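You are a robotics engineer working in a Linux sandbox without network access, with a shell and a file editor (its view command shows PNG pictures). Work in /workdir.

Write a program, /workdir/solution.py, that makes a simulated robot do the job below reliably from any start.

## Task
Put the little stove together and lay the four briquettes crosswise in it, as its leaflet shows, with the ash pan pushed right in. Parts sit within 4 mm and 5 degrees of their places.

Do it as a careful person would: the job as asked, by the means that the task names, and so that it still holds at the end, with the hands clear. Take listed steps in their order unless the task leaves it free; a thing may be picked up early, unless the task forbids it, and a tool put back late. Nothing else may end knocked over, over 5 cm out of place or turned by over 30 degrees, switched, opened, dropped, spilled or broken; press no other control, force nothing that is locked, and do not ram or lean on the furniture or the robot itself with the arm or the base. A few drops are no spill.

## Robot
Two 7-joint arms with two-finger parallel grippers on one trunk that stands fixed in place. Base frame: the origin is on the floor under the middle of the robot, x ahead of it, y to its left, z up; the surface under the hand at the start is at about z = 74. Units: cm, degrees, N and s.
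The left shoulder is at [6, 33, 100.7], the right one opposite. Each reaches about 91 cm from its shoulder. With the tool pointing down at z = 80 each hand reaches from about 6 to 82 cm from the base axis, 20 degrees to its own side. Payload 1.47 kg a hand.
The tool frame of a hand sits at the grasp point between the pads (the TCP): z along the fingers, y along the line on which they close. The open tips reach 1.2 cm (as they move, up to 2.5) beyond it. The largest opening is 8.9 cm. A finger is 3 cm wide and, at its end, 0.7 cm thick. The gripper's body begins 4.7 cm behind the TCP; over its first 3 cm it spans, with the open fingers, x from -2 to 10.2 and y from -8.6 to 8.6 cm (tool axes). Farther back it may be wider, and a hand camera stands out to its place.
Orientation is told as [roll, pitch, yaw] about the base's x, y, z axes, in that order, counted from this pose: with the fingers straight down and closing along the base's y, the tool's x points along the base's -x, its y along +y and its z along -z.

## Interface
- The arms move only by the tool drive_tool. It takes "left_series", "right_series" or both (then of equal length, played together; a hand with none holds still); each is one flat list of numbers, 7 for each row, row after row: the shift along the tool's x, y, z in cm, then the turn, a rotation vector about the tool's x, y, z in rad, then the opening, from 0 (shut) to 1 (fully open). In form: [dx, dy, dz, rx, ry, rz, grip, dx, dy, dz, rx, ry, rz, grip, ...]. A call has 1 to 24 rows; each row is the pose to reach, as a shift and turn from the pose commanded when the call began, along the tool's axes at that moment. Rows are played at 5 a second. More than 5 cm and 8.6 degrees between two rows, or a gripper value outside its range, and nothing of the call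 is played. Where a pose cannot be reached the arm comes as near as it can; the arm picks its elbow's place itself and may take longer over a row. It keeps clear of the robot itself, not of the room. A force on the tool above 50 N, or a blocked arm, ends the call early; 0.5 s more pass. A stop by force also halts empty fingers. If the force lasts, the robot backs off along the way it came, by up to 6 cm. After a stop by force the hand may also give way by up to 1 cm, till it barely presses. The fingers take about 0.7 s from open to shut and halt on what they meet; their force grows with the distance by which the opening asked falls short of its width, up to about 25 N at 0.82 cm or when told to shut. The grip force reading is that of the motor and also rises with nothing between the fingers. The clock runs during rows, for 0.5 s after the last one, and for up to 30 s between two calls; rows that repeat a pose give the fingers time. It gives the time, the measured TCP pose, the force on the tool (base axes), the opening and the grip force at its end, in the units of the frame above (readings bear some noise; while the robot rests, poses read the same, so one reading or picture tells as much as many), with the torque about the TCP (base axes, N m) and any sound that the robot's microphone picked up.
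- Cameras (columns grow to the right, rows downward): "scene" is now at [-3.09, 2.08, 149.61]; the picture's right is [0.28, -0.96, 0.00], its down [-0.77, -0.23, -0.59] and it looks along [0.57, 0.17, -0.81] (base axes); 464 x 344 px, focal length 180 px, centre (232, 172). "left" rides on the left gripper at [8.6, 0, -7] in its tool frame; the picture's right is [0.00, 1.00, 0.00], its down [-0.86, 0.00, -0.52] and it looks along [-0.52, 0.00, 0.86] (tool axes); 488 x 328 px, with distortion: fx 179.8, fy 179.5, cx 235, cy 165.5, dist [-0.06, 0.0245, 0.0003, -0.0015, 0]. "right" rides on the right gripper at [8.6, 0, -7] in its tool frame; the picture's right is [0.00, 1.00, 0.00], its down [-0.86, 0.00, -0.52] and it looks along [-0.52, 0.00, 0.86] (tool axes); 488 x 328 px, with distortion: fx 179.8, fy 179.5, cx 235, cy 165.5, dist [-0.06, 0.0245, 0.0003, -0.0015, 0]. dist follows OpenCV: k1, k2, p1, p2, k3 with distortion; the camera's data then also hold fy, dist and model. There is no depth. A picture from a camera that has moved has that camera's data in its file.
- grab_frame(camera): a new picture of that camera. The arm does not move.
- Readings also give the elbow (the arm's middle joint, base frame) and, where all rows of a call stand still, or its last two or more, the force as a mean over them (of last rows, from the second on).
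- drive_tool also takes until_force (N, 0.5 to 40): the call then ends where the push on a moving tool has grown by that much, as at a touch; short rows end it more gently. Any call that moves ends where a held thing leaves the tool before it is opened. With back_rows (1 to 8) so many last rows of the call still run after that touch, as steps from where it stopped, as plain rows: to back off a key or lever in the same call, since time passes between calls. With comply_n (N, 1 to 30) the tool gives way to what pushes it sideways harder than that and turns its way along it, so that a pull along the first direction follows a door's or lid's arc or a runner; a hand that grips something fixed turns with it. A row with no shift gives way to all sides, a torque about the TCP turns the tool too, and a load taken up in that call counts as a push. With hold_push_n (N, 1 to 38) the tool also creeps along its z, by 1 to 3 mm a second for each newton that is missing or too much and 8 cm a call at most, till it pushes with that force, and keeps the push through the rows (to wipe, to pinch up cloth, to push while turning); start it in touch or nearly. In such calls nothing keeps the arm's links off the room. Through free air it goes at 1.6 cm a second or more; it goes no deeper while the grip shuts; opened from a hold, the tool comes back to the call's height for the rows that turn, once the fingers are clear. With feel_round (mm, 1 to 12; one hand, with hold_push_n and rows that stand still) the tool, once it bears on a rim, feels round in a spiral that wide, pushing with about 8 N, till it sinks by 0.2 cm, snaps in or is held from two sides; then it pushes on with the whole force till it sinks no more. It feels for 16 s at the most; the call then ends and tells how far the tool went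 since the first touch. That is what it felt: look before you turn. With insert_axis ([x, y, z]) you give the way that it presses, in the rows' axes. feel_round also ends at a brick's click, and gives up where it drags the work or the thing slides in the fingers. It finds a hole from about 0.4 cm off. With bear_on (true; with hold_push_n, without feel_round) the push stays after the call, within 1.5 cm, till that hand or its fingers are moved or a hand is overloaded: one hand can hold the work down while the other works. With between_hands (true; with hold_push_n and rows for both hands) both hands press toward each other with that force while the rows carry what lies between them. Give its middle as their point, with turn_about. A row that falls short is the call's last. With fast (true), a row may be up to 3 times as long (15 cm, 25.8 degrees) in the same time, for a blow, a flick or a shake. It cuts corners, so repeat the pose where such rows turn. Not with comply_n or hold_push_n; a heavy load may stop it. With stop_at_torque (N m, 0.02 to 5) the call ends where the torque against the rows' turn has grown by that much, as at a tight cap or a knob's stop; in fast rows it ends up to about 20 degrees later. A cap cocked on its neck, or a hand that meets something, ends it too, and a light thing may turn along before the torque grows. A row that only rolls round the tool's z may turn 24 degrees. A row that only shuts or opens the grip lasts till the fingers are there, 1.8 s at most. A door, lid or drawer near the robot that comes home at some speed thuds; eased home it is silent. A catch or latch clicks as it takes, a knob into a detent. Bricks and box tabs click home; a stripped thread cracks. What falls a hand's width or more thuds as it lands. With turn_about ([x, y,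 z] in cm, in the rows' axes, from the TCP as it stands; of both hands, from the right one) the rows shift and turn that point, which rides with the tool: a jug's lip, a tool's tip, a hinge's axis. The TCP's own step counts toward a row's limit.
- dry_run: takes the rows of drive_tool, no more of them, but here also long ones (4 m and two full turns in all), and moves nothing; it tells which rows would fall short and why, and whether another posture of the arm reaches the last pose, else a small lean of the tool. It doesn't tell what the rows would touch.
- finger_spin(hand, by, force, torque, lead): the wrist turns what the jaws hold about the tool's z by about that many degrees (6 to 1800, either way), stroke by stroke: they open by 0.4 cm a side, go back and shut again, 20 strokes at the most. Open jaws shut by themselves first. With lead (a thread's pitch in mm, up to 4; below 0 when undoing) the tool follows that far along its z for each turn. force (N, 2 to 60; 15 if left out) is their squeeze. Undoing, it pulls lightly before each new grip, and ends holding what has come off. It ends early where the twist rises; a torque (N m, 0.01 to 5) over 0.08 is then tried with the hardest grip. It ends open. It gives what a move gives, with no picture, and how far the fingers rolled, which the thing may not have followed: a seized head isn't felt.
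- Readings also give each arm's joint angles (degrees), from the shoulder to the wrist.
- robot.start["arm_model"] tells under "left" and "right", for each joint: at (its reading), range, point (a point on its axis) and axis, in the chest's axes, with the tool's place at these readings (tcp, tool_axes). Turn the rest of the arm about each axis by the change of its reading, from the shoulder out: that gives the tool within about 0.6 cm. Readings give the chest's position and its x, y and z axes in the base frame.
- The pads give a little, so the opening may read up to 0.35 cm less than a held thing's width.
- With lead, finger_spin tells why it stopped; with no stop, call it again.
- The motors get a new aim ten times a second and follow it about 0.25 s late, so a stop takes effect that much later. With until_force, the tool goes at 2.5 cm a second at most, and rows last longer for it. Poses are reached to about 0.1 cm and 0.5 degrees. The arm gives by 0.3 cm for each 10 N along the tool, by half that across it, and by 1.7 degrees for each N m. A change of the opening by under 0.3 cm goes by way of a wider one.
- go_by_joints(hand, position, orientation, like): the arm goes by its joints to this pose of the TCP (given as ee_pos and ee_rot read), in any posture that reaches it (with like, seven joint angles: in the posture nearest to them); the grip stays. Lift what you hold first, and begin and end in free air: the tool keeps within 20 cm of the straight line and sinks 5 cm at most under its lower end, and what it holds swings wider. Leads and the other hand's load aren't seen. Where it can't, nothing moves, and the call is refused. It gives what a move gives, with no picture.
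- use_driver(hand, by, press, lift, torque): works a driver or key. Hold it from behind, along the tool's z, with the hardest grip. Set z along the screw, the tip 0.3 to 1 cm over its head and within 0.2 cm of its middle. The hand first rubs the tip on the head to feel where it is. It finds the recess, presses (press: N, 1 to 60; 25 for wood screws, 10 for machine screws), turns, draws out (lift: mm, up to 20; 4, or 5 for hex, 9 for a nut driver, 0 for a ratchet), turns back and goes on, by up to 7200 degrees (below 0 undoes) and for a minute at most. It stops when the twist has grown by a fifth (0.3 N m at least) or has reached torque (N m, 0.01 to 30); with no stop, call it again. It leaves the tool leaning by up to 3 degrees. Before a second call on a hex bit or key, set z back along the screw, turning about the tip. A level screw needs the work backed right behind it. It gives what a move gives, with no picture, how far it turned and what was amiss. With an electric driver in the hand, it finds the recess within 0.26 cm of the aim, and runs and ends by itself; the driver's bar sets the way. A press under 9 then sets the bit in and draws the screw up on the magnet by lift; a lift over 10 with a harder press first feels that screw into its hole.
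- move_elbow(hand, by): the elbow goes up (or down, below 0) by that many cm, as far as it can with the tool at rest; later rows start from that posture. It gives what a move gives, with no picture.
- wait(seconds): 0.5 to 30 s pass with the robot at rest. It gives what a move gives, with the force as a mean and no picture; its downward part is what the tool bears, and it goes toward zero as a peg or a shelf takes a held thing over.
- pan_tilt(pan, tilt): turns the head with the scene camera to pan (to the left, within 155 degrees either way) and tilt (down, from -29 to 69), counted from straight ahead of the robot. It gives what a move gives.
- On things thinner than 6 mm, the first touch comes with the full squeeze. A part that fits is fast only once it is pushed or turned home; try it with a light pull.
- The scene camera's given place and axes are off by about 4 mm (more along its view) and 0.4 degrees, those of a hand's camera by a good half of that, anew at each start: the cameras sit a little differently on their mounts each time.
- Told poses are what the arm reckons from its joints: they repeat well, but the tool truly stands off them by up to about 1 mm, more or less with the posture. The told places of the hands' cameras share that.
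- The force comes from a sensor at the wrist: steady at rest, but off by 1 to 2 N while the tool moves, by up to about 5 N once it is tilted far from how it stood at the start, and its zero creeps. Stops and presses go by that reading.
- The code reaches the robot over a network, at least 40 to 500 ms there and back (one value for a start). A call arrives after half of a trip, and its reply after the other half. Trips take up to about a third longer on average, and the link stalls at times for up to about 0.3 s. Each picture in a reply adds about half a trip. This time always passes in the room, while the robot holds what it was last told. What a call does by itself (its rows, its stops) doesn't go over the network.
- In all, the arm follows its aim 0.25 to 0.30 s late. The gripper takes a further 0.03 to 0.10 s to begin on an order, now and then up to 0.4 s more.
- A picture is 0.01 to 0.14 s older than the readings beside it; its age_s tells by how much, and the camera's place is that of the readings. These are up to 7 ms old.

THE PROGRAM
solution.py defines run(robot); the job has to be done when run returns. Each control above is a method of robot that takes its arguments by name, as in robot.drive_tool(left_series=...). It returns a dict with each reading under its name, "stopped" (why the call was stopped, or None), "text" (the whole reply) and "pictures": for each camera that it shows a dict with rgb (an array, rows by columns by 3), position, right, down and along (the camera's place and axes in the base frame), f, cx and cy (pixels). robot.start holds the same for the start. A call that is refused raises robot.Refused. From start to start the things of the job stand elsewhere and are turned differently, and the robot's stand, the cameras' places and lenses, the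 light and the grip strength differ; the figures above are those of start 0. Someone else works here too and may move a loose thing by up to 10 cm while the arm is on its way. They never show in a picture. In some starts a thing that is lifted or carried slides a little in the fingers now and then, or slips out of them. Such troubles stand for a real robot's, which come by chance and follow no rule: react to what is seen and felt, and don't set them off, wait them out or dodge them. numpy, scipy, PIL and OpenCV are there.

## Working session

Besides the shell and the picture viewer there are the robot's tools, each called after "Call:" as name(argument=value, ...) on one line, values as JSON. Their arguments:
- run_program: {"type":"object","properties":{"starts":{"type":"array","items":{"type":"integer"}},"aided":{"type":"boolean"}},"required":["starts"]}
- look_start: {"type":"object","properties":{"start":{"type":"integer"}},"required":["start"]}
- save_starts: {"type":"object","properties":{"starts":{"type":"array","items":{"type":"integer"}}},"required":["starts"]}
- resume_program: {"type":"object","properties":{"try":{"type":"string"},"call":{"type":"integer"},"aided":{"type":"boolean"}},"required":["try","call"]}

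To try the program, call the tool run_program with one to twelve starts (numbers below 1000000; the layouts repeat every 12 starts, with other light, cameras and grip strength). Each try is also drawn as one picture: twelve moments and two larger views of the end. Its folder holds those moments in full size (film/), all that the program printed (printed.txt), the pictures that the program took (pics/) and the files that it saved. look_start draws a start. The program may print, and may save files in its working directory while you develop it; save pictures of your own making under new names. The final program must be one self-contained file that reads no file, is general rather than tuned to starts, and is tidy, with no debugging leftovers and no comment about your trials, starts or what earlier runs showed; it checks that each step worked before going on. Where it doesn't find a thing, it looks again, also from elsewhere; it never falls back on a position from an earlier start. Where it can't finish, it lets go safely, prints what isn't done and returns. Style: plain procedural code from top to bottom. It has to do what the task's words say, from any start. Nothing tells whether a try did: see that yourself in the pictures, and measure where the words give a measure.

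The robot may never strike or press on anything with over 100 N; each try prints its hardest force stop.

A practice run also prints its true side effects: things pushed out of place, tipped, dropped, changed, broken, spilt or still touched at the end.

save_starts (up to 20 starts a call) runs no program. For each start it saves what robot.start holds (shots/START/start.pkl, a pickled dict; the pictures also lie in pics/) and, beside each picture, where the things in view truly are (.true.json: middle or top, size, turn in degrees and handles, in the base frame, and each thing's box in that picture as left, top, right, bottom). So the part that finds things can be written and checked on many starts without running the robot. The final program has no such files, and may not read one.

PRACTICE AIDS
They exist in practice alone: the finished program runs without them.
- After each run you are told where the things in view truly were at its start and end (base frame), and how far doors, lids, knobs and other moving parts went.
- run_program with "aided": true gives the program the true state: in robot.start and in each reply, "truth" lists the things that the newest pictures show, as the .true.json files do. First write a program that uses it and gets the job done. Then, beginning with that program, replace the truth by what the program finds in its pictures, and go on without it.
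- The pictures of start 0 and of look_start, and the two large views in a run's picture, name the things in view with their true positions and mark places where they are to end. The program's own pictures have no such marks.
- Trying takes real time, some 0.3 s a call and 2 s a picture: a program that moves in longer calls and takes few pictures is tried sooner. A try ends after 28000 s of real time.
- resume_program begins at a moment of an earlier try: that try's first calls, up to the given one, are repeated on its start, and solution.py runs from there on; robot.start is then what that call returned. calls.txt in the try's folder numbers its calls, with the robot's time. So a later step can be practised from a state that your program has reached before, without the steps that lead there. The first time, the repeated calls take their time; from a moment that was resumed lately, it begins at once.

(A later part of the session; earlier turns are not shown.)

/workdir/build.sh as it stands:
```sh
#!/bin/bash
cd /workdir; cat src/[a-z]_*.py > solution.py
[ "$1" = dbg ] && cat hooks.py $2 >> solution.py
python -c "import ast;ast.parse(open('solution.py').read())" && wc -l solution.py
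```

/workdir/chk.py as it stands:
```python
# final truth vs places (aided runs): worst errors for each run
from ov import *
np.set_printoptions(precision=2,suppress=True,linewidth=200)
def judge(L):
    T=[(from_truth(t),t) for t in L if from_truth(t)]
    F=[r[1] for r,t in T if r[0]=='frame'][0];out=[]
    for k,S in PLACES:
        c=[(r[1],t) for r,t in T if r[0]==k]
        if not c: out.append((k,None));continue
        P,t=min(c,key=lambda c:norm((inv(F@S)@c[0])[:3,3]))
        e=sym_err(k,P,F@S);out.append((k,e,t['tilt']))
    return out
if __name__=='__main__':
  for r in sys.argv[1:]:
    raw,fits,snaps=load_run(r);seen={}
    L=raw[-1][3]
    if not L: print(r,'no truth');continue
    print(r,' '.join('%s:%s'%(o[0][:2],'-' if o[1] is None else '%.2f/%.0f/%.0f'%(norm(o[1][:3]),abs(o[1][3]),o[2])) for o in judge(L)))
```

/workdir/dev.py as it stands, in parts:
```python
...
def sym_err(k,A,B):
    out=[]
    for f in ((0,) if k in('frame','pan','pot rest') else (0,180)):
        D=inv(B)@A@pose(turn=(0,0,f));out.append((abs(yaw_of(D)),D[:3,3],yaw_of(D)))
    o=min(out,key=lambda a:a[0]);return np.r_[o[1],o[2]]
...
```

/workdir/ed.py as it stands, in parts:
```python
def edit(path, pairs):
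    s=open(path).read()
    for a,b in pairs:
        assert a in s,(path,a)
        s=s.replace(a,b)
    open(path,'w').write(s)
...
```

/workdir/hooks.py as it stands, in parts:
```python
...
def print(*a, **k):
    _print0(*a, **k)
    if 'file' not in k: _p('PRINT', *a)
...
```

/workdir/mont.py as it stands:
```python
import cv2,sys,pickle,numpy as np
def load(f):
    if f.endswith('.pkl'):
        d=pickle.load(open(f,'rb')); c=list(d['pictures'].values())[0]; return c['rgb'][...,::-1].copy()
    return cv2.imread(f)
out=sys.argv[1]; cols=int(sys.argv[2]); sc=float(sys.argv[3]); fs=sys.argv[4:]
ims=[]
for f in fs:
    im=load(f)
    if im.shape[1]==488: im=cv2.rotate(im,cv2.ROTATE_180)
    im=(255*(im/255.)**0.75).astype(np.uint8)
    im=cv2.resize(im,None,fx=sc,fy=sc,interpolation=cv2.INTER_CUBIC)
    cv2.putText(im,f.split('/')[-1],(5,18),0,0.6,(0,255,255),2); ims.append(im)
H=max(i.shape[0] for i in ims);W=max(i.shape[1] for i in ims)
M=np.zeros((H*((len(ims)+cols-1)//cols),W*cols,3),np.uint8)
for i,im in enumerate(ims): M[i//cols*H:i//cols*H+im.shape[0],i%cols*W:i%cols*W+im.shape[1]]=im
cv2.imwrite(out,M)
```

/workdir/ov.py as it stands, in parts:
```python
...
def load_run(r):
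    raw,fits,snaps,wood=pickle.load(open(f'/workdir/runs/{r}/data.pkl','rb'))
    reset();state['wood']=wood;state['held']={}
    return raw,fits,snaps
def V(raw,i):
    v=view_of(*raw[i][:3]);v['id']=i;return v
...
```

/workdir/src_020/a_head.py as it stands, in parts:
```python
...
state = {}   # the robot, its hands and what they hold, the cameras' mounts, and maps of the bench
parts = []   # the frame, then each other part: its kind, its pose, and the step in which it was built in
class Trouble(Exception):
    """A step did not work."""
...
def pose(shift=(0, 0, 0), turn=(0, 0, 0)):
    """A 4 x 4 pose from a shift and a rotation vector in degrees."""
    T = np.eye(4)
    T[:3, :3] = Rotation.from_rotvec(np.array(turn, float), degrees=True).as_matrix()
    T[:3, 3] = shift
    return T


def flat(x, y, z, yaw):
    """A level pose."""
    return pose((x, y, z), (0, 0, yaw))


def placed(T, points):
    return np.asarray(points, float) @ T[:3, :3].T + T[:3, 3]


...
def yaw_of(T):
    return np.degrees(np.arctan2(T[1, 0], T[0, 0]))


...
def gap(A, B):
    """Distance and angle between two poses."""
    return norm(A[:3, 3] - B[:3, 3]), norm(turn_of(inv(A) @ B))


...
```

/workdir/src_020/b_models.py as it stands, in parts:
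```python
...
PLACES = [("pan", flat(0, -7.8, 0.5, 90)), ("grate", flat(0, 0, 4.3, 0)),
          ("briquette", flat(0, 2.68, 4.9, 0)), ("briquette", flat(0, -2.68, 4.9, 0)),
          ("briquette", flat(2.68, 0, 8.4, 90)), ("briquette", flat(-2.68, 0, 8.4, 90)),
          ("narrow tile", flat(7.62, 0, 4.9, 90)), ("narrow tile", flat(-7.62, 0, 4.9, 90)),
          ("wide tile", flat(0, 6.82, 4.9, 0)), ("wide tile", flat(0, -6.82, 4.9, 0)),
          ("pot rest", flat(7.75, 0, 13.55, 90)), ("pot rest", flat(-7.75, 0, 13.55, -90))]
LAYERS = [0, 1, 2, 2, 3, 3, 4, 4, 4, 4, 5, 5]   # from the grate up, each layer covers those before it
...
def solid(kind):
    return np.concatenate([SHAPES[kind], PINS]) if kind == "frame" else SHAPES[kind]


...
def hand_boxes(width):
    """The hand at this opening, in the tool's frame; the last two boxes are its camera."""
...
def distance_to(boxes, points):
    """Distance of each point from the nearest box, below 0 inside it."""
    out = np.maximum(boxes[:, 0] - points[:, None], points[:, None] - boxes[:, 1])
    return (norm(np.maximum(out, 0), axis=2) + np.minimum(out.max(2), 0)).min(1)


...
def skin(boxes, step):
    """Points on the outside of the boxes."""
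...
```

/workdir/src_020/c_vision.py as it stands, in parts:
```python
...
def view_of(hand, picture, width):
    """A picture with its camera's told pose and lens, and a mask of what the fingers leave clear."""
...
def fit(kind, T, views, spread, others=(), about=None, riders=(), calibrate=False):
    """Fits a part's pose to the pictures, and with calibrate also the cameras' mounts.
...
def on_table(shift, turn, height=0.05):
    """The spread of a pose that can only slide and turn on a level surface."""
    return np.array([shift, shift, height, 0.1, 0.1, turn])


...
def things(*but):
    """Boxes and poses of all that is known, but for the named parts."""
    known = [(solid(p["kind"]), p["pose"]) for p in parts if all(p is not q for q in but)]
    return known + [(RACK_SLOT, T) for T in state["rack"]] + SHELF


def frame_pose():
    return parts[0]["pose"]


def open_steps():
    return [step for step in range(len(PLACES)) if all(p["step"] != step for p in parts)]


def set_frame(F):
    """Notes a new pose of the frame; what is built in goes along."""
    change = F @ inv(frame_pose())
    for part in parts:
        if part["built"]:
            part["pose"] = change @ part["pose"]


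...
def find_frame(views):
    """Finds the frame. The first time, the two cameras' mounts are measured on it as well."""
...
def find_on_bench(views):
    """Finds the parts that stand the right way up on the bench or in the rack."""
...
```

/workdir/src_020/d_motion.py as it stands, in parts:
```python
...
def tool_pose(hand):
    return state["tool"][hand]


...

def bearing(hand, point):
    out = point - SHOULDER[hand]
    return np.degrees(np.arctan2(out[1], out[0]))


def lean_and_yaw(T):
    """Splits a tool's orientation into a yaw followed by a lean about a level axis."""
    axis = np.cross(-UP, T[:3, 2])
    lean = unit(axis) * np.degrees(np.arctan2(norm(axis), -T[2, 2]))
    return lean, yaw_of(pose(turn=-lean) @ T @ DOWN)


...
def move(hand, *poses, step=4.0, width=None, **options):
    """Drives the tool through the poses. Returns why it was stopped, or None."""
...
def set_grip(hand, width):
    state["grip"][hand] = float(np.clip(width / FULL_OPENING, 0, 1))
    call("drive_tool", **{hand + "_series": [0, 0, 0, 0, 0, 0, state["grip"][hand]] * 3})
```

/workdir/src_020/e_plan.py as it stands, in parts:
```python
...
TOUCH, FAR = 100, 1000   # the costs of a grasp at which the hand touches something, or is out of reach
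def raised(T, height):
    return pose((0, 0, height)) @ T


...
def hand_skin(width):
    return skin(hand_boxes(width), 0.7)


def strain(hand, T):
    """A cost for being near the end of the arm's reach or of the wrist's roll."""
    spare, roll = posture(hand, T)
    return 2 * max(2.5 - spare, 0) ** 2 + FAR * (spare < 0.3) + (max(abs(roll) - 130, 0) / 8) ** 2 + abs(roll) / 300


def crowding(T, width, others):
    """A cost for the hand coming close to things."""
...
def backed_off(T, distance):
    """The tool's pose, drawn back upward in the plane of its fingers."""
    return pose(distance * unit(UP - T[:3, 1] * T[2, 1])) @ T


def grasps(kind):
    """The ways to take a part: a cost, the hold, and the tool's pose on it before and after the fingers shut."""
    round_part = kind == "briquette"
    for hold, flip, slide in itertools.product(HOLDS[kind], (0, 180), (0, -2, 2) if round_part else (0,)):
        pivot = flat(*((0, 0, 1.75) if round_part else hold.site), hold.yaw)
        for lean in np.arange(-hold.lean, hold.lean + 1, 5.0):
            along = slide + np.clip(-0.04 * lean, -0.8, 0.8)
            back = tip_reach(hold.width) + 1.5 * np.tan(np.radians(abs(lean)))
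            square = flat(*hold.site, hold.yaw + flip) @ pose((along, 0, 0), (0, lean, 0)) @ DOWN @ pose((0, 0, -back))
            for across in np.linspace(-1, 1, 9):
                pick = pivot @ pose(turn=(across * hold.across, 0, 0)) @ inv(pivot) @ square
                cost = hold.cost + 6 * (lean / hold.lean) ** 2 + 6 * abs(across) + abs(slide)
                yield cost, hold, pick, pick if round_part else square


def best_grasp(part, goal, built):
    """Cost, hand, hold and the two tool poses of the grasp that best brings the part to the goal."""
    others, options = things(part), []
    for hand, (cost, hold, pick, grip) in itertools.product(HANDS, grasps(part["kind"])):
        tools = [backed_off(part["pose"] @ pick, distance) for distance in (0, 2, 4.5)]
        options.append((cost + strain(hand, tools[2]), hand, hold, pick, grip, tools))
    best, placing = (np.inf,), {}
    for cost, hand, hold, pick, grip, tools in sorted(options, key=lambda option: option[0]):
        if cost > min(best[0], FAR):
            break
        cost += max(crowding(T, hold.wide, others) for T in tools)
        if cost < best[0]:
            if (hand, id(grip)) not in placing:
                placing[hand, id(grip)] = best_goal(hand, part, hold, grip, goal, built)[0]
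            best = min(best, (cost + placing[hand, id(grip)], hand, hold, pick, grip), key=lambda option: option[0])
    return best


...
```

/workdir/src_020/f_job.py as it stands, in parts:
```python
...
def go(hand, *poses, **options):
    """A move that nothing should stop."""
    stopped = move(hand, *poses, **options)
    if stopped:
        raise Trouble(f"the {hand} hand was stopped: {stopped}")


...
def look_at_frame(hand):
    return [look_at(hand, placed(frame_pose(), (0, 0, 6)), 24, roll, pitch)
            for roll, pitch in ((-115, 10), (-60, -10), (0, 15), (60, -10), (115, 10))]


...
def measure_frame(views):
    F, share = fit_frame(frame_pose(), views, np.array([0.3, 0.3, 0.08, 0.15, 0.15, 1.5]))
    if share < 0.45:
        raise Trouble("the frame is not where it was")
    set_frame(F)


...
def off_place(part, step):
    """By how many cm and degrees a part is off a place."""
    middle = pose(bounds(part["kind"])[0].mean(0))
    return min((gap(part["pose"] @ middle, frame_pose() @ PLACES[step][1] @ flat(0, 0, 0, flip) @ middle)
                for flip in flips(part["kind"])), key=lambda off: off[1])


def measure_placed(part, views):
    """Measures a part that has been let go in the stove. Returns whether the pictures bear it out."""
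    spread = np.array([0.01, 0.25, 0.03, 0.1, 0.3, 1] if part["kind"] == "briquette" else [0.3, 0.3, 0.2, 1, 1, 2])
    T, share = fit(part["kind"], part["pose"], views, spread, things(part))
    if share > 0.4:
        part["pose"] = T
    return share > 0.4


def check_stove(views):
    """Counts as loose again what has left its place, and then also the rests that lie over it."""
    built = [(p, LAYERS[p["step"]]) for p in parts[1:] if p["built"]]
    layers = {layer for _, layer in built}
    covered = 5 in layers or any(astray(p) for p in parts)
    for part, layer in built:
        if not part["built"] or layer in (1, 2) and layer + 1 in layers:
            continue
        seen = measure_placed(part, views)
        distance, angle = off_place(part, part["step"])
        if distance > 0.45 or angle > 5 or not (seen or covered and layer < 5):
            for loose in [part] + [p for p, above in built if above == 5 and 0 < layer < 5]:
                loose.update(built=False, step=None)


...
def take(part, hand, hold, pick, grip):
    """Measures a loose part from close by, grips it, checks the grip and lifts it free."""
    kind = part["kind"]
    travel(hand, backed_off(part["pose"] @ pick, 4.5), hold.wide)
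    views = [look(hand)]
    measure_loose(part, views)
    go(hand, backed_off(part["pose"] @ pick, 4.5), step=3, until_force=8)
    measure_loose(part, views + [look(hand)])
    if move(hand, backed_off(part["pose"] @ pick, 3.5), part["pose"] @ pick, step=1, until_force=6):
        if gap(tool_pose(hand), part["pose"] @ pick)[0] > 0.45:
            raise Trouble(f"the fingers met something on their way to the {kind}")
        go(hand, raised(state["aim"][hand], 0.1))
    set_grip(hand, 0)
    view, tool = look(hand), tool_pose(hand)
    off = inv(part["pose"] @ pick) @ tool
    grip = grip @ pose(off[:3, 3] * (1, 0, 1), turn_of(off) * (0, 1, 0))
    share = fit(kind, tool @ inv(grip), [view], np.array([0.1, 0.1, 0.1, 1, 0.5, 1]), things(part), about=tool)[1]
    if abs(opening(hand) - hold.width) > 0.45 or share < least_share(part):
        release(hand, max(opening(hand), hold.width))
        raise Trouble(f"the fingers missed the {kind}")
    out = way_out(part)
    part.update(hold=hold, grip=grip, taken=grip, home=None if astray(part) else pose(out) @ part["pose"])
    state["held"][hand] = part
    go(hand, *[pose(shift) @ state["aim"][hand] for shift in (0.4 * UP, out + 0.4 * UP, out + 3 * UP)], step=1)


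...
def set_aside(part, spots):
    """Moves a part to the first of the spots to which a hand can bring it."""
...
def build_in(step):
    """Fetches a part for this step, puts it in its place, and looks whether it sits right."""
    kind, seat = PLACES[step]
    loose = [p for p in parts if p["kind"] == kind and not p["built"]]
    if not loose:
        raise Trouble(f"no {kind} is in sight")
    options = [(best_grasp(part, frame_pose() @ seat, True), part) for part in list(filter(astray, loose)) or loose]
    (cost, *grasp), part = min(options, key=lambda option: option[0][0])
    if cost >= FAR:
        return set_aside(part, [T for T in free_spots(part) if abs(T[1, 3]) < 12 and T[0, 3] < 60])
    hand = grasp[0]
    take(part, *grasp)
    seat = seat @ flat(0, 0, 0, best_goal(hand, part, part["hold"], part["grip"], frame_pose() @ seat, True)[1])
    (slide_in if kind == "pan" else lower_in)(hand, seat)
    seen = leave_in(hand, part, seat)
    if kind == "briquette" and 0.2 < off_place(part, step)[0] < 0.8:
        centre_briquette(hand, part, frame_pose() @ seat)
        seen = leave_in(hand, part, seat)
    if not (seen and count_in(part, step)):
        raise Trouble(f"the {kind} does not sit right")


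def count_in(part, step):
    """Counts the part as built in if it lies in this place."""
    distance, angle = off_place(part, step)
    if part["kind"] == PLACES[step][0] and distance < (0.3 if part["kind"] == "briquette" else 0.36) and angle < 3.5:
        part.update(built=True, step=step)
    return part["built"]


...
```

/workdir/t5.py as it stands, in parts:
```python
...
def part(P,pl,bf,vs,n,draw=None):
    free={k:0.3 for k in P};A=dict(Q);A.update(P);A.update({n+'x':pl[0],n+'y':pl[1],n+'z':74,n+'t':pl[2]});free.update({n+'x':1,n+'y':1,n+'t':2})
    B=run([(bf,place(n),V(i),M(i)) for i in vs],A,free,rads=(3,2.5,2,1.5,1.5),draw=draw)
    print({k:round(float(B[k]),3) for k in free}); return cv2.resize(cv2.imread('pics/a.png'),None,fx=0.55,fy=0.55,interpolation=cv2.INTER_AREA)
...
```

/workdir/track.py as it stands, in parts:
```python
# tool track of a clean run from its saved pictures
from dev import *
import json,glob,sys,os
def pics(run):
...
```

```bash
cd /workdir && cat dev.py | head -40; cat > t35.py <<'EOF'
from ov import *
np.set_printoptions(precision=2,suppress=True,linewidth=200)
raw,fits,snaps=load_run('021_start47')
sn=[s for s in snaps if s[0]=='build_in'][4]
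state.update(sn[2]);state['held']={};parts[:]=[dict(p) for p in sn[3]]
set_frame(flat(57.4,5.9,74,-63)@pose((0,1.75,0)))
b=[p for p in parts if p['kind']=='briquette' and not p['built']][0];b['pose']=flat(72.5,-1.9,74,8)
state['clutter'][:]=0
r=best_grasp(b,frame_pose()@PLACES[5][1],True);print(r[0],r[1],np.degrees(np.arcsin(r[3][2,:2])),r[3][:3,3])
n=[p for p in parts if p['step']==4][0]
for flip in (0,180):
  T=frame_pose()@PLACES[5][1]@flat(0,0,0,flip)@r[4]
  print(flip,strain(r[1],T),[round(distance_to(solid('briquette'),placed(inv(n['pose'])@T,hand_skin(w))).min(),2) for w in (3.5,4.1,4.2,4.7)],crowding(T,4.1,things(b)))
EOF
OMP_NUM_THREADS=1 python t35.py
```

```text
import json,pickle,glob,os,time
for f in sorted(glob.glob('/workdir/src/[a-z]_*.py')): exec(compile(open(f).read(),f,'exec'))
def from_truth(t):
    n=t['name'];x,y,z=t['centre'];a=t['yaw'];z0=t['foot_top_z'][0]
    if n=='stove frame': return 'frame',flat(x,y,z0,a)@pose((0,1.75,0))
    if n=='ash pan': return 'pan',flat(x,y,z0,a+90)@pose((-4.1,0,0))
    if n=='pot rest': return 'pot rest',flat(x,y,z0,a+90)@pose((0,-2.03,0))
    k={'grate':'grate','test briquette':'briquette','narrow clay tile':'narrow tile','wide clay tile':'wide tile'}.get(n)
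    if k: return k,flat(x,y,z0,a)
def truth(s):
    T={}
    for c in ['scene','left','right']:
        for t in json.load(open(f'/workdir/shots/{s%12}/pics/000_{c}.true.json'))['things']: T[(t['name'],tuple(t['centre']))]=t
    return [r for r in map(from_truth,T.values()) if r]
def raw_survey(s): return pickle.load(open(f'/workdir/runs/008_start{s or 12}/survey.pkl','rb'))
def reset(): parts.clear();state.update(mount={h:np.eye(4) for h in HANDS},wood={},rack=[],lost=[])
def survey_views(s):
    reset();V=[view_of(h,c,r[h+'_opening']) for h,c,r in raw_survey(s)]
    for h in HANDS: learn_wood(h,[v for v in V if v['hand']==h])
    return V
def sym_err(k,A,B):
    out=[]
    for f in ((0,) if k in('frame','pan','pot rest') else (0,180)):
        D=inv(B)@A@pose(turn=(0,0,f));out.append((abs(yaw_of(D)),D[:3,3],yaw_of(D)))
    o=min(out,key=lambda a:a[0]);return np.r_[o[1],o[2]]
def draw(view,things,others=(),s=2,crop=None):
    im=cv2.resize((255*(view['image'].clip(0,255)/255)**.7).astype(np.uint8)[...,::-1],None,fx=s,fy=s,interpolation=cv2.INTER_CUBIC)
    im[cv2.resize(cv2.morphologyEx(view['clear'],cv2.MORPH_GRADIENT,np.ones((2,2))),None,fx=s,fy=s)>0.7]=(255,0,255)
    for k,T in things:
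        P,D,S=visible_edges(k,T,view,[o for o in others if o[1] is not T])
        if len(P)==0: continue
        for p,o in zip(pixels(view,placed(inv(camera(view))@T,P)),S.all(1)): cv2.circle(im,tuple(np.round((p+.5)*s-.5).astype(int).tolist()),1 if s>2 else 0,(0,255,255) if o else (0,255,0),-1)
    return cv2.rotate(im,cv2.ROTATE_180)
def load_world(s):
    st,pp=pickle.load(open(f'/workdir/pics/world{s}.pkl','rb'));state.update(st);parts[:]=pp
def world_map(extra=()):
    im=np.dstack([255-state['clutter']*12-40*(state['clutter']>0)]*3).clip(0,255).astype(np.uint8)
    for p in parts: im[footprint(p['kind'],p['pose'])==0]=(255,100,0) if p['kind']=='frame' else (0,160,0)
    for k,T,c in extra:
        f=footprint(k,T);im[(f>0)&(f<0.5)]=c
14.117115563540128 right [ 19.54 -12.  ] [ 1.78 -0.48  4.  ]
0 0.0338888251201864 [np.float64(0.32), np.float64(0.31), np.float64(0.26), np.float64(0.0)] 3.851592472053759
180 1089.9751943848473 [np.float64(1.04), np.float64(0.85), np.float64(0.82), np.float64(0.66)] 0.18307787283654633
```

```bash
cd /workdir && cat > t36.py <<'EOF'
from ov import *
from track import pics
from chk import judge
import glob
def view_from(p,width):
    n,h,T,f,d=p;d=dict(d);d['rgb']=cv2.imread(f)[...,::-1].copy();return view_of(h,d,width)
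SP=[np.array([0.01, 0.25, 0.03, 0.1, 0.3, 1]),np.array([0.2, 0.25, 0.03, 0.1, 0.3, 3])]
def both(views,steps,E=None):
    for st in steps:
        p=[q for q in parts if q['step']==st][0];o=[]
        for sp in SP:
            T,sh=fit('briquette',frame_pose()@PLACES[st][1],views,sp,things(p));o.append(np.r_[sym_err('briquette',T,frame_pose()@PLACES[st][1])[[0,1,3]],sh])
        yield st,o
raw,fits,snaps=load_run('021_start47');sn=snaps[-1]
state.update(sn[2]);state['held']={};parts[:]=[dict(p) for p in sn[3]]
set_frame(flat(57.4,5.9,74,-63)@pose((0,1.75,0)))
P={p[0]:p for p in pics('020_start47')}
views=[view_from(P[i],8.89) for i in (476,478,481,483,485)];measure_frame(views)
for r in both(views,(4,5)): print('final',r)
parts[:]=[p for p in parts if p['step'] is None or p['step']<6]
for i,w in ((336,4.2),(315,4.2)):
    v=[view_from(P[i],w)];measure_frame(v)
    for r in both(v,(4,5)): print(i,r)
out=[]
for d in sorted(glob.glob('runs/019_start*')+glob.glob('runs/021_start*')):
    raw,fits,snaps=load_run(d.split('/')[1]);sn=[s for s in snaps if s[0]=='build_in'][-1]
    state.update(sn[2]);state['held']={};parts[:]=[dict(p) for p in sn[3]]
    views=[V(raw,i) for i in range(len(raw)-5,len(raw))];measure_frame(views);E=judge(raw[-1][3])
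    for st,o in both(views,(4,5)): out.append(np.r_[E[st][1][[0,1,3]],o[0],o[1]])
out=np.array(out);print('truth rms',np.sqrt((out[:,:3]**2).mean(0)),'\ntight rms',np.sqrt((out[:,3:7]**2).mean(0)),abs(out[:,3:7]).max(0),'\nwide rms',np.sqrt((out[:,7:]**2).mean(0)),abs(out[:,7:]).max(0),out[:,-1].min())
EOF
OMP_NUM_THREADS=1 python t36.py
```

```text
final (4, [array([ 0.  , -0.24, -0.65,  0.62]), array([ 0.03, -0.29, -4.34,  0.71])])
final (5, [array([ 0.  ,  0.02, -0.07,  0.78]), array([ 0.08,  0.01, -0.23,  0.8 ])])
336 (4, [array([ 0.01, -0.03, -0.03,  0.27]), array([ 0.05, -0.29, -1.33,  0.2 ])])
336 (5, [array([-0.  , -0.02, -0.26,  0.61]), array([0.  , 0.1 , 0.77, 0.48])])
315 (4, [array([-0.  ,  0.02, -0.2 ,  0.75]), array([-0.  ,  0.02, -0.62,  0.74])])
315 (5, [array([ 0.  , -0.06, -0.  ,  0.4 ]), array([ 0.15, -0.05, -0.14,  0.47])])
truth rms [0.1  0.06 0.35] 
tight rms [0.   0.06 0.27 0.73] [0.   0.13 0.62 0.83] 
wide rms [0.09 0.06 0.59 0.74] [0.16 0.12 1.29 0.83] 0.6376734793826333
```

```bash
cd /workdir && cat > t37.py <<'EOF'
from dev import *
np.set_printoptions(precision=2,suppress=True,linewidth=200)
res={}
for cost,hold,pick,grip in grasps('briquette'):
    lean=np.degrees(np.arcsin(pick[2,0]));ac=np.degrees(np.arcsin(pick[2,1]))
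    if pick[0,0]>0: continue
    pts=placed(pose((0,-5.36,0))@pick,skin(hand_boxes(4.2),0.2))
    d=np.hypot(np.hypot(pts[:,1],pts[:,2]-1.75).clip(1.05)-1.05,(abs(pts[:,0])-4.3).clip(0))-0.7
    m=distance_to(solid('briquette'),placed(pose((0,-5.36,0))@pick,hand_skin(4.1))).min()
    k=(round(ac/4)*4,round(lean/5)*5);res[k]=min(res.get(k,(9,9)),(d.min(),m))
for a in range(-16,17,4): print(a,' '.join('%5.2f/%5.2f'%res[a,l] for l in (0,10,15,20,25,30) if (a,l) in res))
EOF
OMP_NUM_THREADS=1 python t37.py
```

```text
-16  0.03/ 0.18 -0.04/ 0.11 -0.12/ 0.03 -0.21/-0.07 -0.33/-0.19 -0.48/-0.34
-12  0.19/ 0.34  0.19/ 0.29  0.19/ 0.29  0.16/ 0.29  0.04/ 0.16 -0.11/ 0.01
-8  0.26/ 0.38  0.26/ 0.39  0.26/ 0.38  0.26/ 0.39  0.26/ 0.39  0.26/ 0.36
-4  0.31/ 0.48  0.30/ 0.46  0.30/ 0.46  0.30/ 0.46  0.30/ 0.46  0.30/ 0.46
0  0.39/ 0.51  0.38/ 0.51  0.37/ 0.51  0.36/ 0.51  0.35/ 0.51  0.34/ 0.51
4  0.50/ 0.57  0.49/ 0.56  0.48/ 0.56  0.46/ 0.55  0.45/ 0.55  0.43/ 0.54
8  0.65/ 0.71  0.63/ 0.69  0.62/ 0.68  0.60/ 0.66  0.57/ 0.64  0.55/ 0.61
12  0.74/ 0.90  0.73/ 0.87  0.73/ 0.85  0.73/ 0.83  0.73/ 0.79  0.70/ 0.76
16  0.78/ 0.95  0.77/ 0.94  0.77/ 0.94  0.76/ 0.94  0.76/ 0.93  0.75/ 0.93
```

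```bash
cd /workdir && cat > /tmp/e1.py <<'EOF'
from ed import edit, between
edit('src/d_motion.py', [
('''def bearing(hand, point):''', '''def upward_force(hand):
    return state["reading"][hand + "_wrist_force"][2]


def bearing(hand, point):'''),
])
edit('src/e_plan.py', [
('''def grasps(kind):
''', '''def grasps(kind, built):
'''),
('''            for across in np.linspace(-1, 1, 9):
''', '''            for across in np.linspace(-0.5, 0.5, 5) if round_part and built else np.linspace(-1, 1, 9):
'''),
('grasps(part["kind"])', 'grasps(part["kind"], built)'),
('''    """The ways to take a part: a cost, the hold, and the tool's pose on it before and after the fingers shut."""
''', '''    """The ways to take a part: a cost, the hold, and the tool's pose on it before and after the fingers shut.

    A briquette that is to be built in is held more squarely, to keep the hand off the one beside it.
    """
'''),
])
edit('src/f_job.py', [
('''    if move(hand, backed_off(part["pose"] @ pick, 3.5), part["pose"] @ pick, step=1, until_force=6):
        if gap(tool_pose(hand), part["pose"] @ pick)[0] > 0.45:
            raise Trouble(f"the fingers met something on their way to the {kind}")
        go(hand, raised(state["aim"][hand], 0.1))
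    set_grip(hand, 0)
''', '''    unloaded = upward_force(hand)
    stopped = move(hand, backed_off(part["pose"] @ pick, 3.5), part["pose"] @ pick, step=1, until_force=6)
    if stopped and gap(tool_pose(hand), part["pose"] @ pick)[0] > 0.45:
        raise Trouble(f"the fingers met something on their way to the {kind}")
    for _ in range(3):   # fingertips that bear on something jam as they shut
        if upward_force(hand) > unloaded + 0.7:
            go(hand, raised(state["aim"][hand], 0.1))
    set_grip(hand, 0)
'''),
('''    spread = np.array([0.01, 0.25, 0.03, 0.1, 0.3, 1] if part["kind"] == "briquette" else [0.3, 0.3, 0.2, 1, 1, 2])
    T, share = fit(part["kind"], part["pose"], views, spread, things(part))
''', '''    spread = (0.3, 0.3, 0.2, 1, 1, 2)
    if part["kind"] == "briquette":   # one picture shows little of it but how far it has rolled
        spread = (0.2, 0.25, 0.03, 0.1, 0.3, 3) if len(views) > 1 else (0.01, 0.25, 0.03, 0.1, 0.3, 1)
    T, share = fit(part["kind"], part["pose"], views, np.array(spread), things(part))
'''),
('''def check_stove(views):
''', '''def sits_right(part, step, slack=1.0):
    distance, angle = off_place(part, step)
    return distance < slack * (0.3 if part["kind"] == "briquette" else 0.35) and angle < slack * 3.3


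def check_stove(views, slack=1.3):
'''),
('''        distance, angle = off_place(part, part["step"])
        if distance > 0.45 or angle > 5 or not (seen or covered and layer < 5):
''', '''        if not sits_right(part, part["step"], slack) or not (seen or covered and layer < 5):
'''),
('''    distance, angle = off_place(part, step)
    if part["kind"] == PLACES[step][0] and distance < (0.3 if part["kind"] == "briquette" else 0.36) and angle < 3.5:
''', '''    if part["kind"] == PLACES[step][0] and sits_right(part, step):
'''),
('''    if cost >= FAR:
        return set_aside(''', '''    if cost >= (TOUCH if kind == "briquette" and not part.get("fetched") else FAR):
        part["fetched"] = True
        return set_aside('''),
('''        raise Trouble(f"the {kind} does not sit right")
''', '''        raise Trouble(f"the {kind} does not sit right")
    if kind == "briquette" and all(LAYERS[other] != LAYERS[step] for other in open_steps()):
        views = look_at_frame(hand)
        measure_frame(views)
        check_stove(views, 1)
'''),
('''    """Fetches a part for this step, puts it in its place, and looks whether it sits right."""
''', '''    """Fetches a part for this step, puts it in its place, and looks whether it sits right.

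    A part that is hard to get at is first brought nearer. A finished layer of briquettes is checked as a whole.
    """
'''),
])
EOF
PYTHONPATH=. python /tmp/e1.py && ./build.sh && grep -n "check_stove\|look_at_frame" src/f_job.py
```

```text
1661 solution.py
70:def look_at_frame(hand):
82:        views = views + look_at_frame(hand)
107:            close = look_at_frame(nearer_hand())
122:        check_stove(close)
203:def check_stove(views, slack=1.3):
469:        views = look_at_frame(hand)
471:        check_stove(views, 1)
581:            check_stove(look_at_frame(nearer_hand()))
```

```bash
cd /workdir && python track.py 020_start44 48.6 -8.5 -16 300 620 | sed -e 's/ F \[[^]]*\]//' -e 's/  */ /g' | awk '{print $1,$2,$3,$4,$5,$6}' | paste - - - - | cut -c1-200
```

```text
301 l [56.4 -8.9 96.3] [-0.	303 l [56.5 -8.9 94.6] [-0.	310 l [56.5 -8.9 91.7] [-0.	313 l [70.2 19.5 93.9] [
315 l [70.3 19.4 87.4] [	318 l [70.3 19.5 82.9] [	322 l [41.8 -4.8 99.8] [-0.	324 l [41.8 -4.8 96.4] [-0.
327 l [41.8 -4.8 94.4] [-0.	333 l [41.8 -4.9 91.6] [-0.	336 l [73.6 19.6 94.1] [-5.	338 l [73.6 19.5 88.1] [-5.
341 l [73.7 19.5 83.6] [-5.	349 l [ 40.2 30.4 100.4]	351 l [ 62.4 33.8 100.5]	353 l [ 57.4 5.5 100.5]
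357 r [ 41.1 -24.7 100.5]	359 r [ 62.3 -28.5 100.6]	361 r [ 57.1 -0.1 100.4]	363 r [48.7 -3.7 95.3] [-9.
366 r [51. -8. 95.4] [	368 r [45.2 -9.1 94.9] [	370 r [49. -4.5 95.4] [-10.	372 r [51.6 -8.5 95.3] [3.
377 l [74.3 19.5 94.2] [-5.	379 l [74.3 19.6 88.1] [-5.	386 l [ 40.3 30.4 100.5]	388 l [ 62.3 33.9 100.5]
390 l [ 57.5 5.6 100.5]	394 r [ 41.2 -24.6 100.5]	396 r [ 62.3 -28.6 100.5]	398 r [ 57.2 -0. 100.5]
400 r [48.7 -3.8 95.3] [-9.	402 r [51.1 -7.9 95.4] [	405 r [45.3 -9.1 94.9] [	407 r [49.1 -4.6 95.4] [-9.
409 r [51.6 -8.5 95.3] [3.	414 l [73.6 19.7 94.1] [	416 l [73.5 19.5 87.9] [0.	419 l [73.5 19.5 83.4] [
424 l [ 51. -0.3 100.3]	426 l [51. -0.4 96.8] [0.	428 l [51. -0.3 96.8] [0.	430 l [51.1 -0.3 96.8] [0.
432 l [51. -0.4 96.8] [0.	434 l [51. -0.4 94.9] [0.	440 l [51.1 -0.4 91.8] [0.	443 l [76.3 19.7 94.4] [-3.
445 l [76.3 19.5 88.1] [-4.	448 l [76.7 19.5 83.6] [-4.	453 l [ 47.3 -13.5 100.2]	455 l [ 47.2 -13.5 96.9]
457 l [ 47.3 -13.5 95.	463 l [ 47.3 -13.5 92.3]	468 r [ 60.4 -33.2 94.1]	470 r [ 60.4 -33. 80.6]
473 r [ 60.5 -33. 76.1]	478 r [53.7 -8.2 94. ]	480 r [53.6 -8.1 91.6] [	486 r [53.6 -8.1 94.2] [
488 r [72.3 -9.2 94.2] [	490 r [72.3 -9.3 80.7] [	493 r [72.3 -9.2 76.4] [	500 l [ 40.3 30.4 100.5]
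502 l [ 62.3 33.8 100.4]	505 l [ 57.4 5.5 100.5]	509 r [ 41.2 -24.6 100.5]	511 r [ 62.3 -28.5 100.4]
513 r [ 57.2 -0.1 100.5]	515 r [48.7 -3.7 95.3] [-9.	517 r [51.1 -7.9 95.4] [	519 r [45.2 -9.1 95. ]
521 r [49. -4.5 95.4] [-10.	523 r [51.6 -8.6 95.3] [	525 r [75.9 -9.1 94.2] [	527 r [75.9 -9. 80.7] [
531 r [75.9 -9. 76.2] [	535 r [44.6 -5.5 94.1] [	537 r [44.4 -5.5 91.9] [	539 r [44.5 -5.5 91.8] [
545 r [44.5 -5.5 94.3] [	548 r [48.8 -3.9 95.3] [-9.	550 r [51. -8. 95.5] [	552 r [45.3 -9.1 94.9] [
554 r [49. -4.5 95.3] [-9.	556 r [51.6 -8.5 95.3] [3.		
```

```bash
cd /workdir && p=runs/020_start44/pics;python mont.py pics/m.png 3 1.0 $p/341_left.png $p/377_left.png $p/379_left.png $p/416_left.png $p/493_right.png $p/525_right.png; awk 'NR>280 && NR<300 || NR>428 && NR<446 {if ($4=="grab_frame") printf "| "; else printf "%s:%.1f%s ", $1, $2-p, ($4=="go_by_joints"?"J":"")} {p=$2}' runs/020_start44/calls.txt
```

```text
281:3.3 | 283:2.6 | 285:2.6 | 287:3.7 288:3.8 289:1.5 290:1.5 291:1.6 | 293:3.3 294:2.8 | 296:3.5 | 298:3.0 299:1.7 429:5.4 | 431:2.2 | 433:2.2 434:2.0 435:1.6 436:1.4 437:1.7 | 439:5.9 | 441:6.5 | 443:3.0 444:2.1 | 
```

View /workdir/pics/m.png

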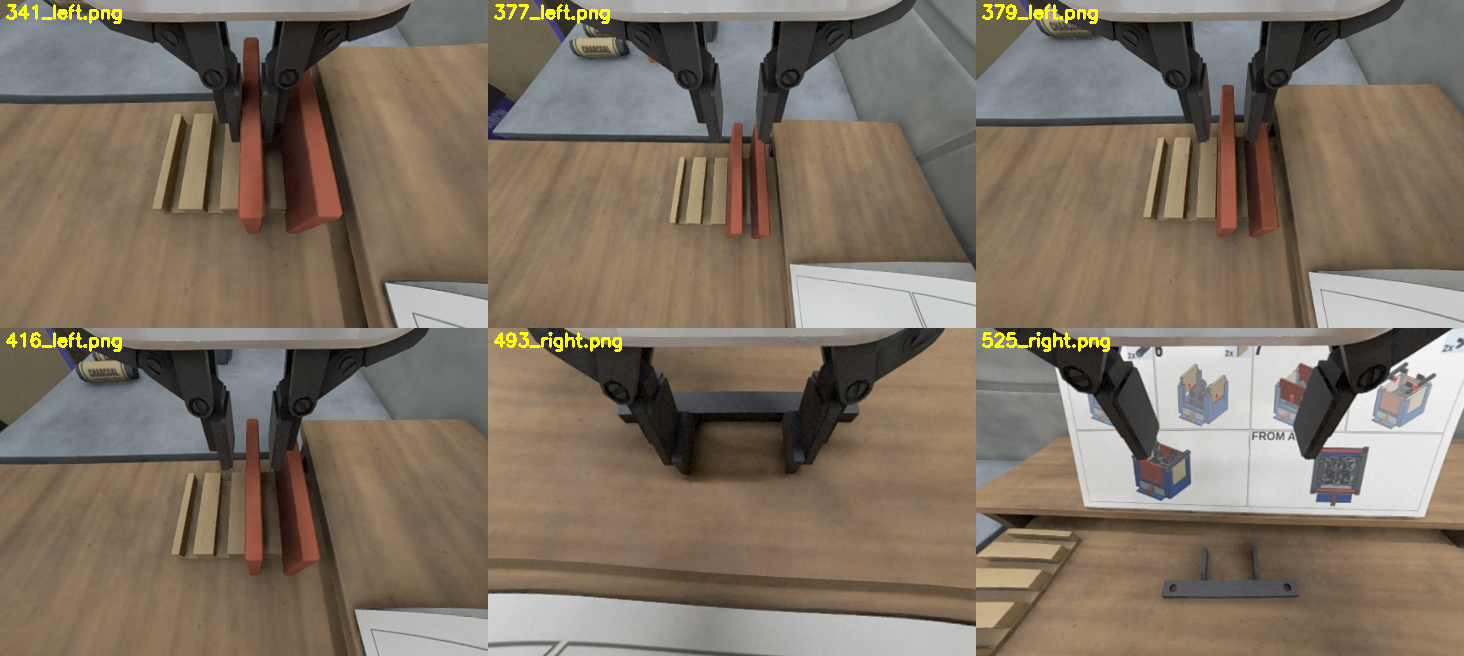

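```bash
cd /workdir && cat > t38.py <<'EOF'
from ov import *
from track import pics
def view_from(p,width):
    n,h,T,f,d=p;d=dict(d);d['rgb']=cv2.imread(f)[...,::-1].copy();return view_of(h,d,width)
raw,fits,snaps=load_run('021_start44');sn=[s for s in snaps if s[0]=='build_in'][7]
state.update(sn[2]);state['held']={};parts[:]=[dict(p) for p in sn[3]]
P={p[0]:p for p in pics('020_start44')}
print([(i,P[i][2][:3,3],lean_and_yaw(P[i][2])) for i in (338,341,377,379,416)])
views=[view_from(P[i],8.89) for i in (349,351,353,357,359,361)]
parts[:]=[p for p in parts if p['built']];print(find_frame(views));find_on_bench(views)
for p in parts:
    if not p['built']: print(p['kind'],p['pose'][:3,3],yaw_of(p['pose']))
w=min((p for p in parts if p['kind']=='wide tile'),key=lambda p:p['pose'][0,3])
v=[view_from(P[i],2.4) for i in (377,379)]
for x in (w['pose'][0,3],74.3,74.5):
    T=w['pose'].copy();T[0,3]=x
    for vs in (v[:1],v):
        T,s=fit('wide tile',T,vs,on_table(0.4,3),things(w));print(x,T[:3,3],s)
EOF
OMP_NUM_THREADS=1 python t38.py
```

```text
[(338, array([73.63, 19.54, 88.06]), (array([-5.09, -0.39,  0.  ]), np.float64(89.94384138485998))), (341, array([73.66, 19.51, 83.57]), (array([-5.02,  0.12,  0.  ]), np.float64(89.97208071794091))), (377, array([74.31, 19.5 , 94.19]), (array([-5.34, -2.04,  0.  ]), np.float64(90.0724703219186))), (379, array([74.35, 19.55, 88.06]), (array([-5.09,  0.1 ,  0.  ]), np.float64(89.61297403653658))), (416, array([73.51, 19.5 , 87.86]), (array([ 0.13,  0.28, -0.  ]), np.float64(89.46575032127612)))]
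True
wide tile [77.03 19.6  74.8 ] 90.17908876332892
wide tile [74.29 19.55 74.77] 90.061428433753
pot rest [ 57.47 -32.99  74.07] -90.04282024616916
pot rest [69.39 -9.38 74.04] -86.57874178847189
74.29389155901804 [74.34 19.59 74.76] 0.8313118021577279
74.29389155901804 [74.36 19.58 74.72] 0.8737337257596235
74.3 [74.35 19.59 74.76] 0.8314374497034372
74.3 [74.36 19.58 74.72] 0.8769670039779641
74.5 [74.35 19.59 74.76] 0.8309311101020869
74.5 [74.36 19.58 74.72] 0.8736181931322736
```

```bash
cd /workdir && cat > nudge.py <<'EOF'


# ---- dev: misplaced briquettes
_NUDGE = {2: (0, 0.05, 6), 4: (0.45, 0.0, -2), 3: (0, 0.45, 0), 5: (0, -0.4, 0)}
_lower1 = lower_in
def lower_in(hand, seat):
    n = _NUDGE.pop(open_steps()[0], None)
    if n: seat = seat @ pose((n[0], n[1], 0), (0, 0, n[2]))
    _lower1(hand, seat)
_work1 = work_on
def work_on(step):
    if step >= 6: raise RuntimeError('enough')
    _work1(step)
EOF
./build.sh dbg nudge.py
```

```text
1771 solution.py
```

Call:
run_program(starts=[47,53,46], aided=true)

```text
start 47: the program ran to its end; ended at 810 s after 371 calls; force stops 0; side effects: none; picture: runs/030_start47/film.png
truly, at the start (base frame, cm): stove frame middle [67.4, 18.4, 81.5], turned -170.0 degrees; ash pan middle [47.1, 22.8, 75.8], turned 164.0 degrees; grate middle [52.9, 40.4, 74.8], turned -4.0 degrees; test briquette middle [72.5, -1.9, 75.7], turned 8.0 degrees; test briquette middle [71.2, -10.0, 75.7], turned 171.0 degrees; test briquette middle [72.3, -16.1, 75.7], turned 1.0 degrees; test briquette middle [69.7, -23.2, 75.7], turned 169.0 degrees; narrow clay tile middle [66.2, 38.3, 79.0], turned -89.0 degrees; narrow clay tile middle [69.6, 38.4, 79.0], turned -89.0 degrees; wide clay tile middle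 [73.0, 38.5, 79.0], turned -89.0 degrees; wide clay tile middle [76.4, 38.6, 79.0], turned -89.0 degrees; pot rest middle [41.0, 1.6, 75.0], turned 148.0 degrees; pot rest middle [56.1, -15.9, 75.0], turned 2.0 degrees; press pipe middle [58.5, -30.5, 77.7], turned -90.0 degrees; ejector disc middle [50.5, -31.5, 74.8], turned -90.0 degrees; wrapped briquette middle [42.0, 73.7, 75.9], turned 4.0 degrees
truly, at the end (base frame, cm): stove frame middle [56.9, 7.5, 81.5], turned -52.0 degrees; ash pan middle [55.3, 6.4, 76.3], turned -52.0 degrees; grate middle [58.3, 8.6, 79.2], turned -53.0 degrees; test briquette middle [60.7, 10.2, 80.7], turned -52.0 degrees; test briquette middle [59.9, 6.5, 84.2], turned -143.0 degrees; test briquette middle [56.7, 10.8, 84.2], turned 37.0 degrees; test briquette middle [56.1, 7.0, 80.7], turned -52.0 degrees; narrow clay tile middle [66.2, 38.3, 79.0], turned -89.0 degrees; narrow clay tile middle [69.6, 38.4, 79.0], turned -89.0 degrees; wide clay tile middle [73.0, 38.5, 79.0], turned -89.0 degrees; wide clay tile middle [76.4, 38.6, 79.0], turned -89.0 degrees; pot rest middle [41.0, 1.6, 75.0], turned 148.0 degrees; pot rest middle [56.1, -15.9, 75.0], turned 2.0 degrees; stove leaflet middle [89.4, 9.0, 94.3], turned -90.0 degrees; wrapped briquette middle [42.0, 73.7, 75.9], turned 4.0 degrees; slotted block middle [71.3, 38.5, 75.3], turned -89.0 degrees
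RuntimeError: enough

start 53: the program ran to its end; ended at 623 s after 325 calls; force stops 0; side effects: none; picture: runs/030_start53/film.png
truly, at the start (base frame, cm): stove frame middle [67.5, -1.2, 81.5], turned -93.0 degrees; ash pan middle [45.8, 14.1, 75.8], turned -99.0 degrees; grate middle [43.6, 34.2, 74.8], turned -155.0 degrees; test briquette middle [73.6, -14.7, 75.7], turned 3.0 degrees; test briquette middle [70.2, -20.2, 75.7], turned -178.0 degrees; test briquette middle [72.0, -25.9, 75.7], turned 0.0 degrees; test briquette middle [59.7, -29.6, 75.7], turned -169.0 degrees; narrow clay tile middle [66.9, 29.5, 79.0], turned -90.0 degrees; narrow clay tile middle [70.3, 29.5, 79.0], turned -90.0 degrees; wide clay tile middle [73.7, 29.5, 79.0], turned -90.0 degrees; wide clay tile middle [77.1, 29.5, 79.0], turned -90.0 degrees; pot rest middle [43.4, -2.8, 75.0], turned -66.0 degrees; pot rest middle [48.8, -25.8, 75.0], turned -8.0 degrees; wrapped briquette middle [42.0, 63.7, 75.9], turned 4.0 degrees; wrapped briquette middle [42.0, 71.1, 75.9], turned 2.0 degrees; firelighter box middle [58.0, 63.5, 75.5], turned -2.0 degrees
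truly, at the end (base frame, cm): stove frame middle [45.5, 15.0, 81.5], turned -66.0 degrees; ash pan middle [43.7, 14.2, 76.3], turned -66.0 degrees; grate middle [47.2, 15.7, 79.2], turned 114.0 degrees; test briquette middle [46.0, 18.2, 84.2], turned 24.0 degrees; test briquette middle [48.2, 13.4, 84.2], turned -156.0 degrees; test briquette middle [44.6, 14.6, 80.7], turned -66.0 degrees; test briquette middle [49.8, 16.7, 80.7], turned -64.0 degrees; narrow clay tile middle [66.9, 29.5, 79.0], turned -90.0 degrees; narrow clay tile middle [70.3, 29.5, 79.0], turned -90.0 degrees; wide clay tile middle [73.7, 29.5, 79.0], turned -90.0 degrees; wide clay tile middle [77.1, 29.5, 79.0], turned -90.0 degrees; pot rest middle [43.4, -2.8, 75.0], turned -66.0 degrees; pot rest middle [48.8, -25.8, 75.0], turned -8.0 degrees; wrapped briquette middle [42.0, 63.7, 75.9], turned 4.0 degrees; slotted block middle [72.0, 29.5, 75.3], turned -90.0 degrees; wrapped briquette middle [42.0, 71.1, 75.9], turned 2.0 degrees
RuntimeError: enough

start 46: the program ran to its end; ended at 505 s after 263 calls; force stops 0; side effects: none; picture: runs/030_start46/film.png
truly, at the start (base frame, cm): stove frame middle [66.1, 9.2, 81.5], turned -98.0 degrees; ash pan middle [54.2, 28.5, 75.8], turned -83.0 degrees; grate middle [55.4, 46.2, 74.8], turned 140.0 degrees; test briquette middle [75.8, -4.4, 75.7], turned 3.0 degrees; test briquette middle [73.5, -10.1, 75.7], turned 177.0 degrees; test briquette middle [74.0, -17.0, 75.7], turned -17.0 degrees; test briquette middle [74.9, -24.8, 75.7], turned 178.0 degrees; narrow clay tile middle [67.3, 39.3, 79.0], turned -90.0 degrees; narrow clay tile middle [70.7, 39.3, 79.0], turned -90.0 degrees; wide clay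 tile middle [74.1, 39.3, 79.0], turned -90.0 degrees; wide clay tile middle [77.5, 39.3, 79.0], turned -90.0 degrees; pot rest middle [55.2, -13.2, 75.0], turned 57.0 degrees; pot rest middle [38.9, -12.3, 75.0], turned -12.0 degrees; wrapped briquette middle [42.0, 73.7, 75.9], turned 4.0 degrees; ejector disc middle [50.5, -31.5, 74.8], turned -90.0 degrees; press pipe middle [58.5, -30.5, 77.7], turned -90.0 degrees
truly, at the end (base frame, cm): stove frame middle [54.0, 10.0, 81.5], turned -50.0 degrees; ash pan middle [52.6, 8.7, 76.3], turned -50.0 degrees; grate middle [55.4, 11.1, 79.2], turned 130.0 degrees; test briquette middle [57.4, 12.7, 80.7], turned -44.0 degrees; test briquette middle [57.1, 9.2, 84.2], turned -139.0 degrees; test briquette middle [53.3, 9.2, 80.7], turned -50.0 degrees; test briquette middle [53.5, 13.1, 84.2], turned -140.0 degrees; narrow clay tile middle [67.3, 39.3, 79.0], turned -90.0 degrees; narrow clay tile middle [70.7, 39.3, 79.0], turned -90.0 degrees; wide clay tile middle [74.1, 39.3, 79.0], turned -90.0 degrees; wide clay tile middle [77.5, 39.3, 79.0], turned -90.0 degrees; pot rest middle [55.2, -13.2, 75.0], turned 57.0 degrees; pot rest middle [38.9, -12.3, 75.0], turned -12.0 degrees; stove leaflet middle [89.4, 9.0, 94.3], turned -90.0 degrees; wrapped briquette middle [42.0, 73.7, 75.9], turned 4.0 degrees; slotted block middle [72.4, 39.3, 75.3], turned -90.0 degrees
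RuntimeError: enough
```

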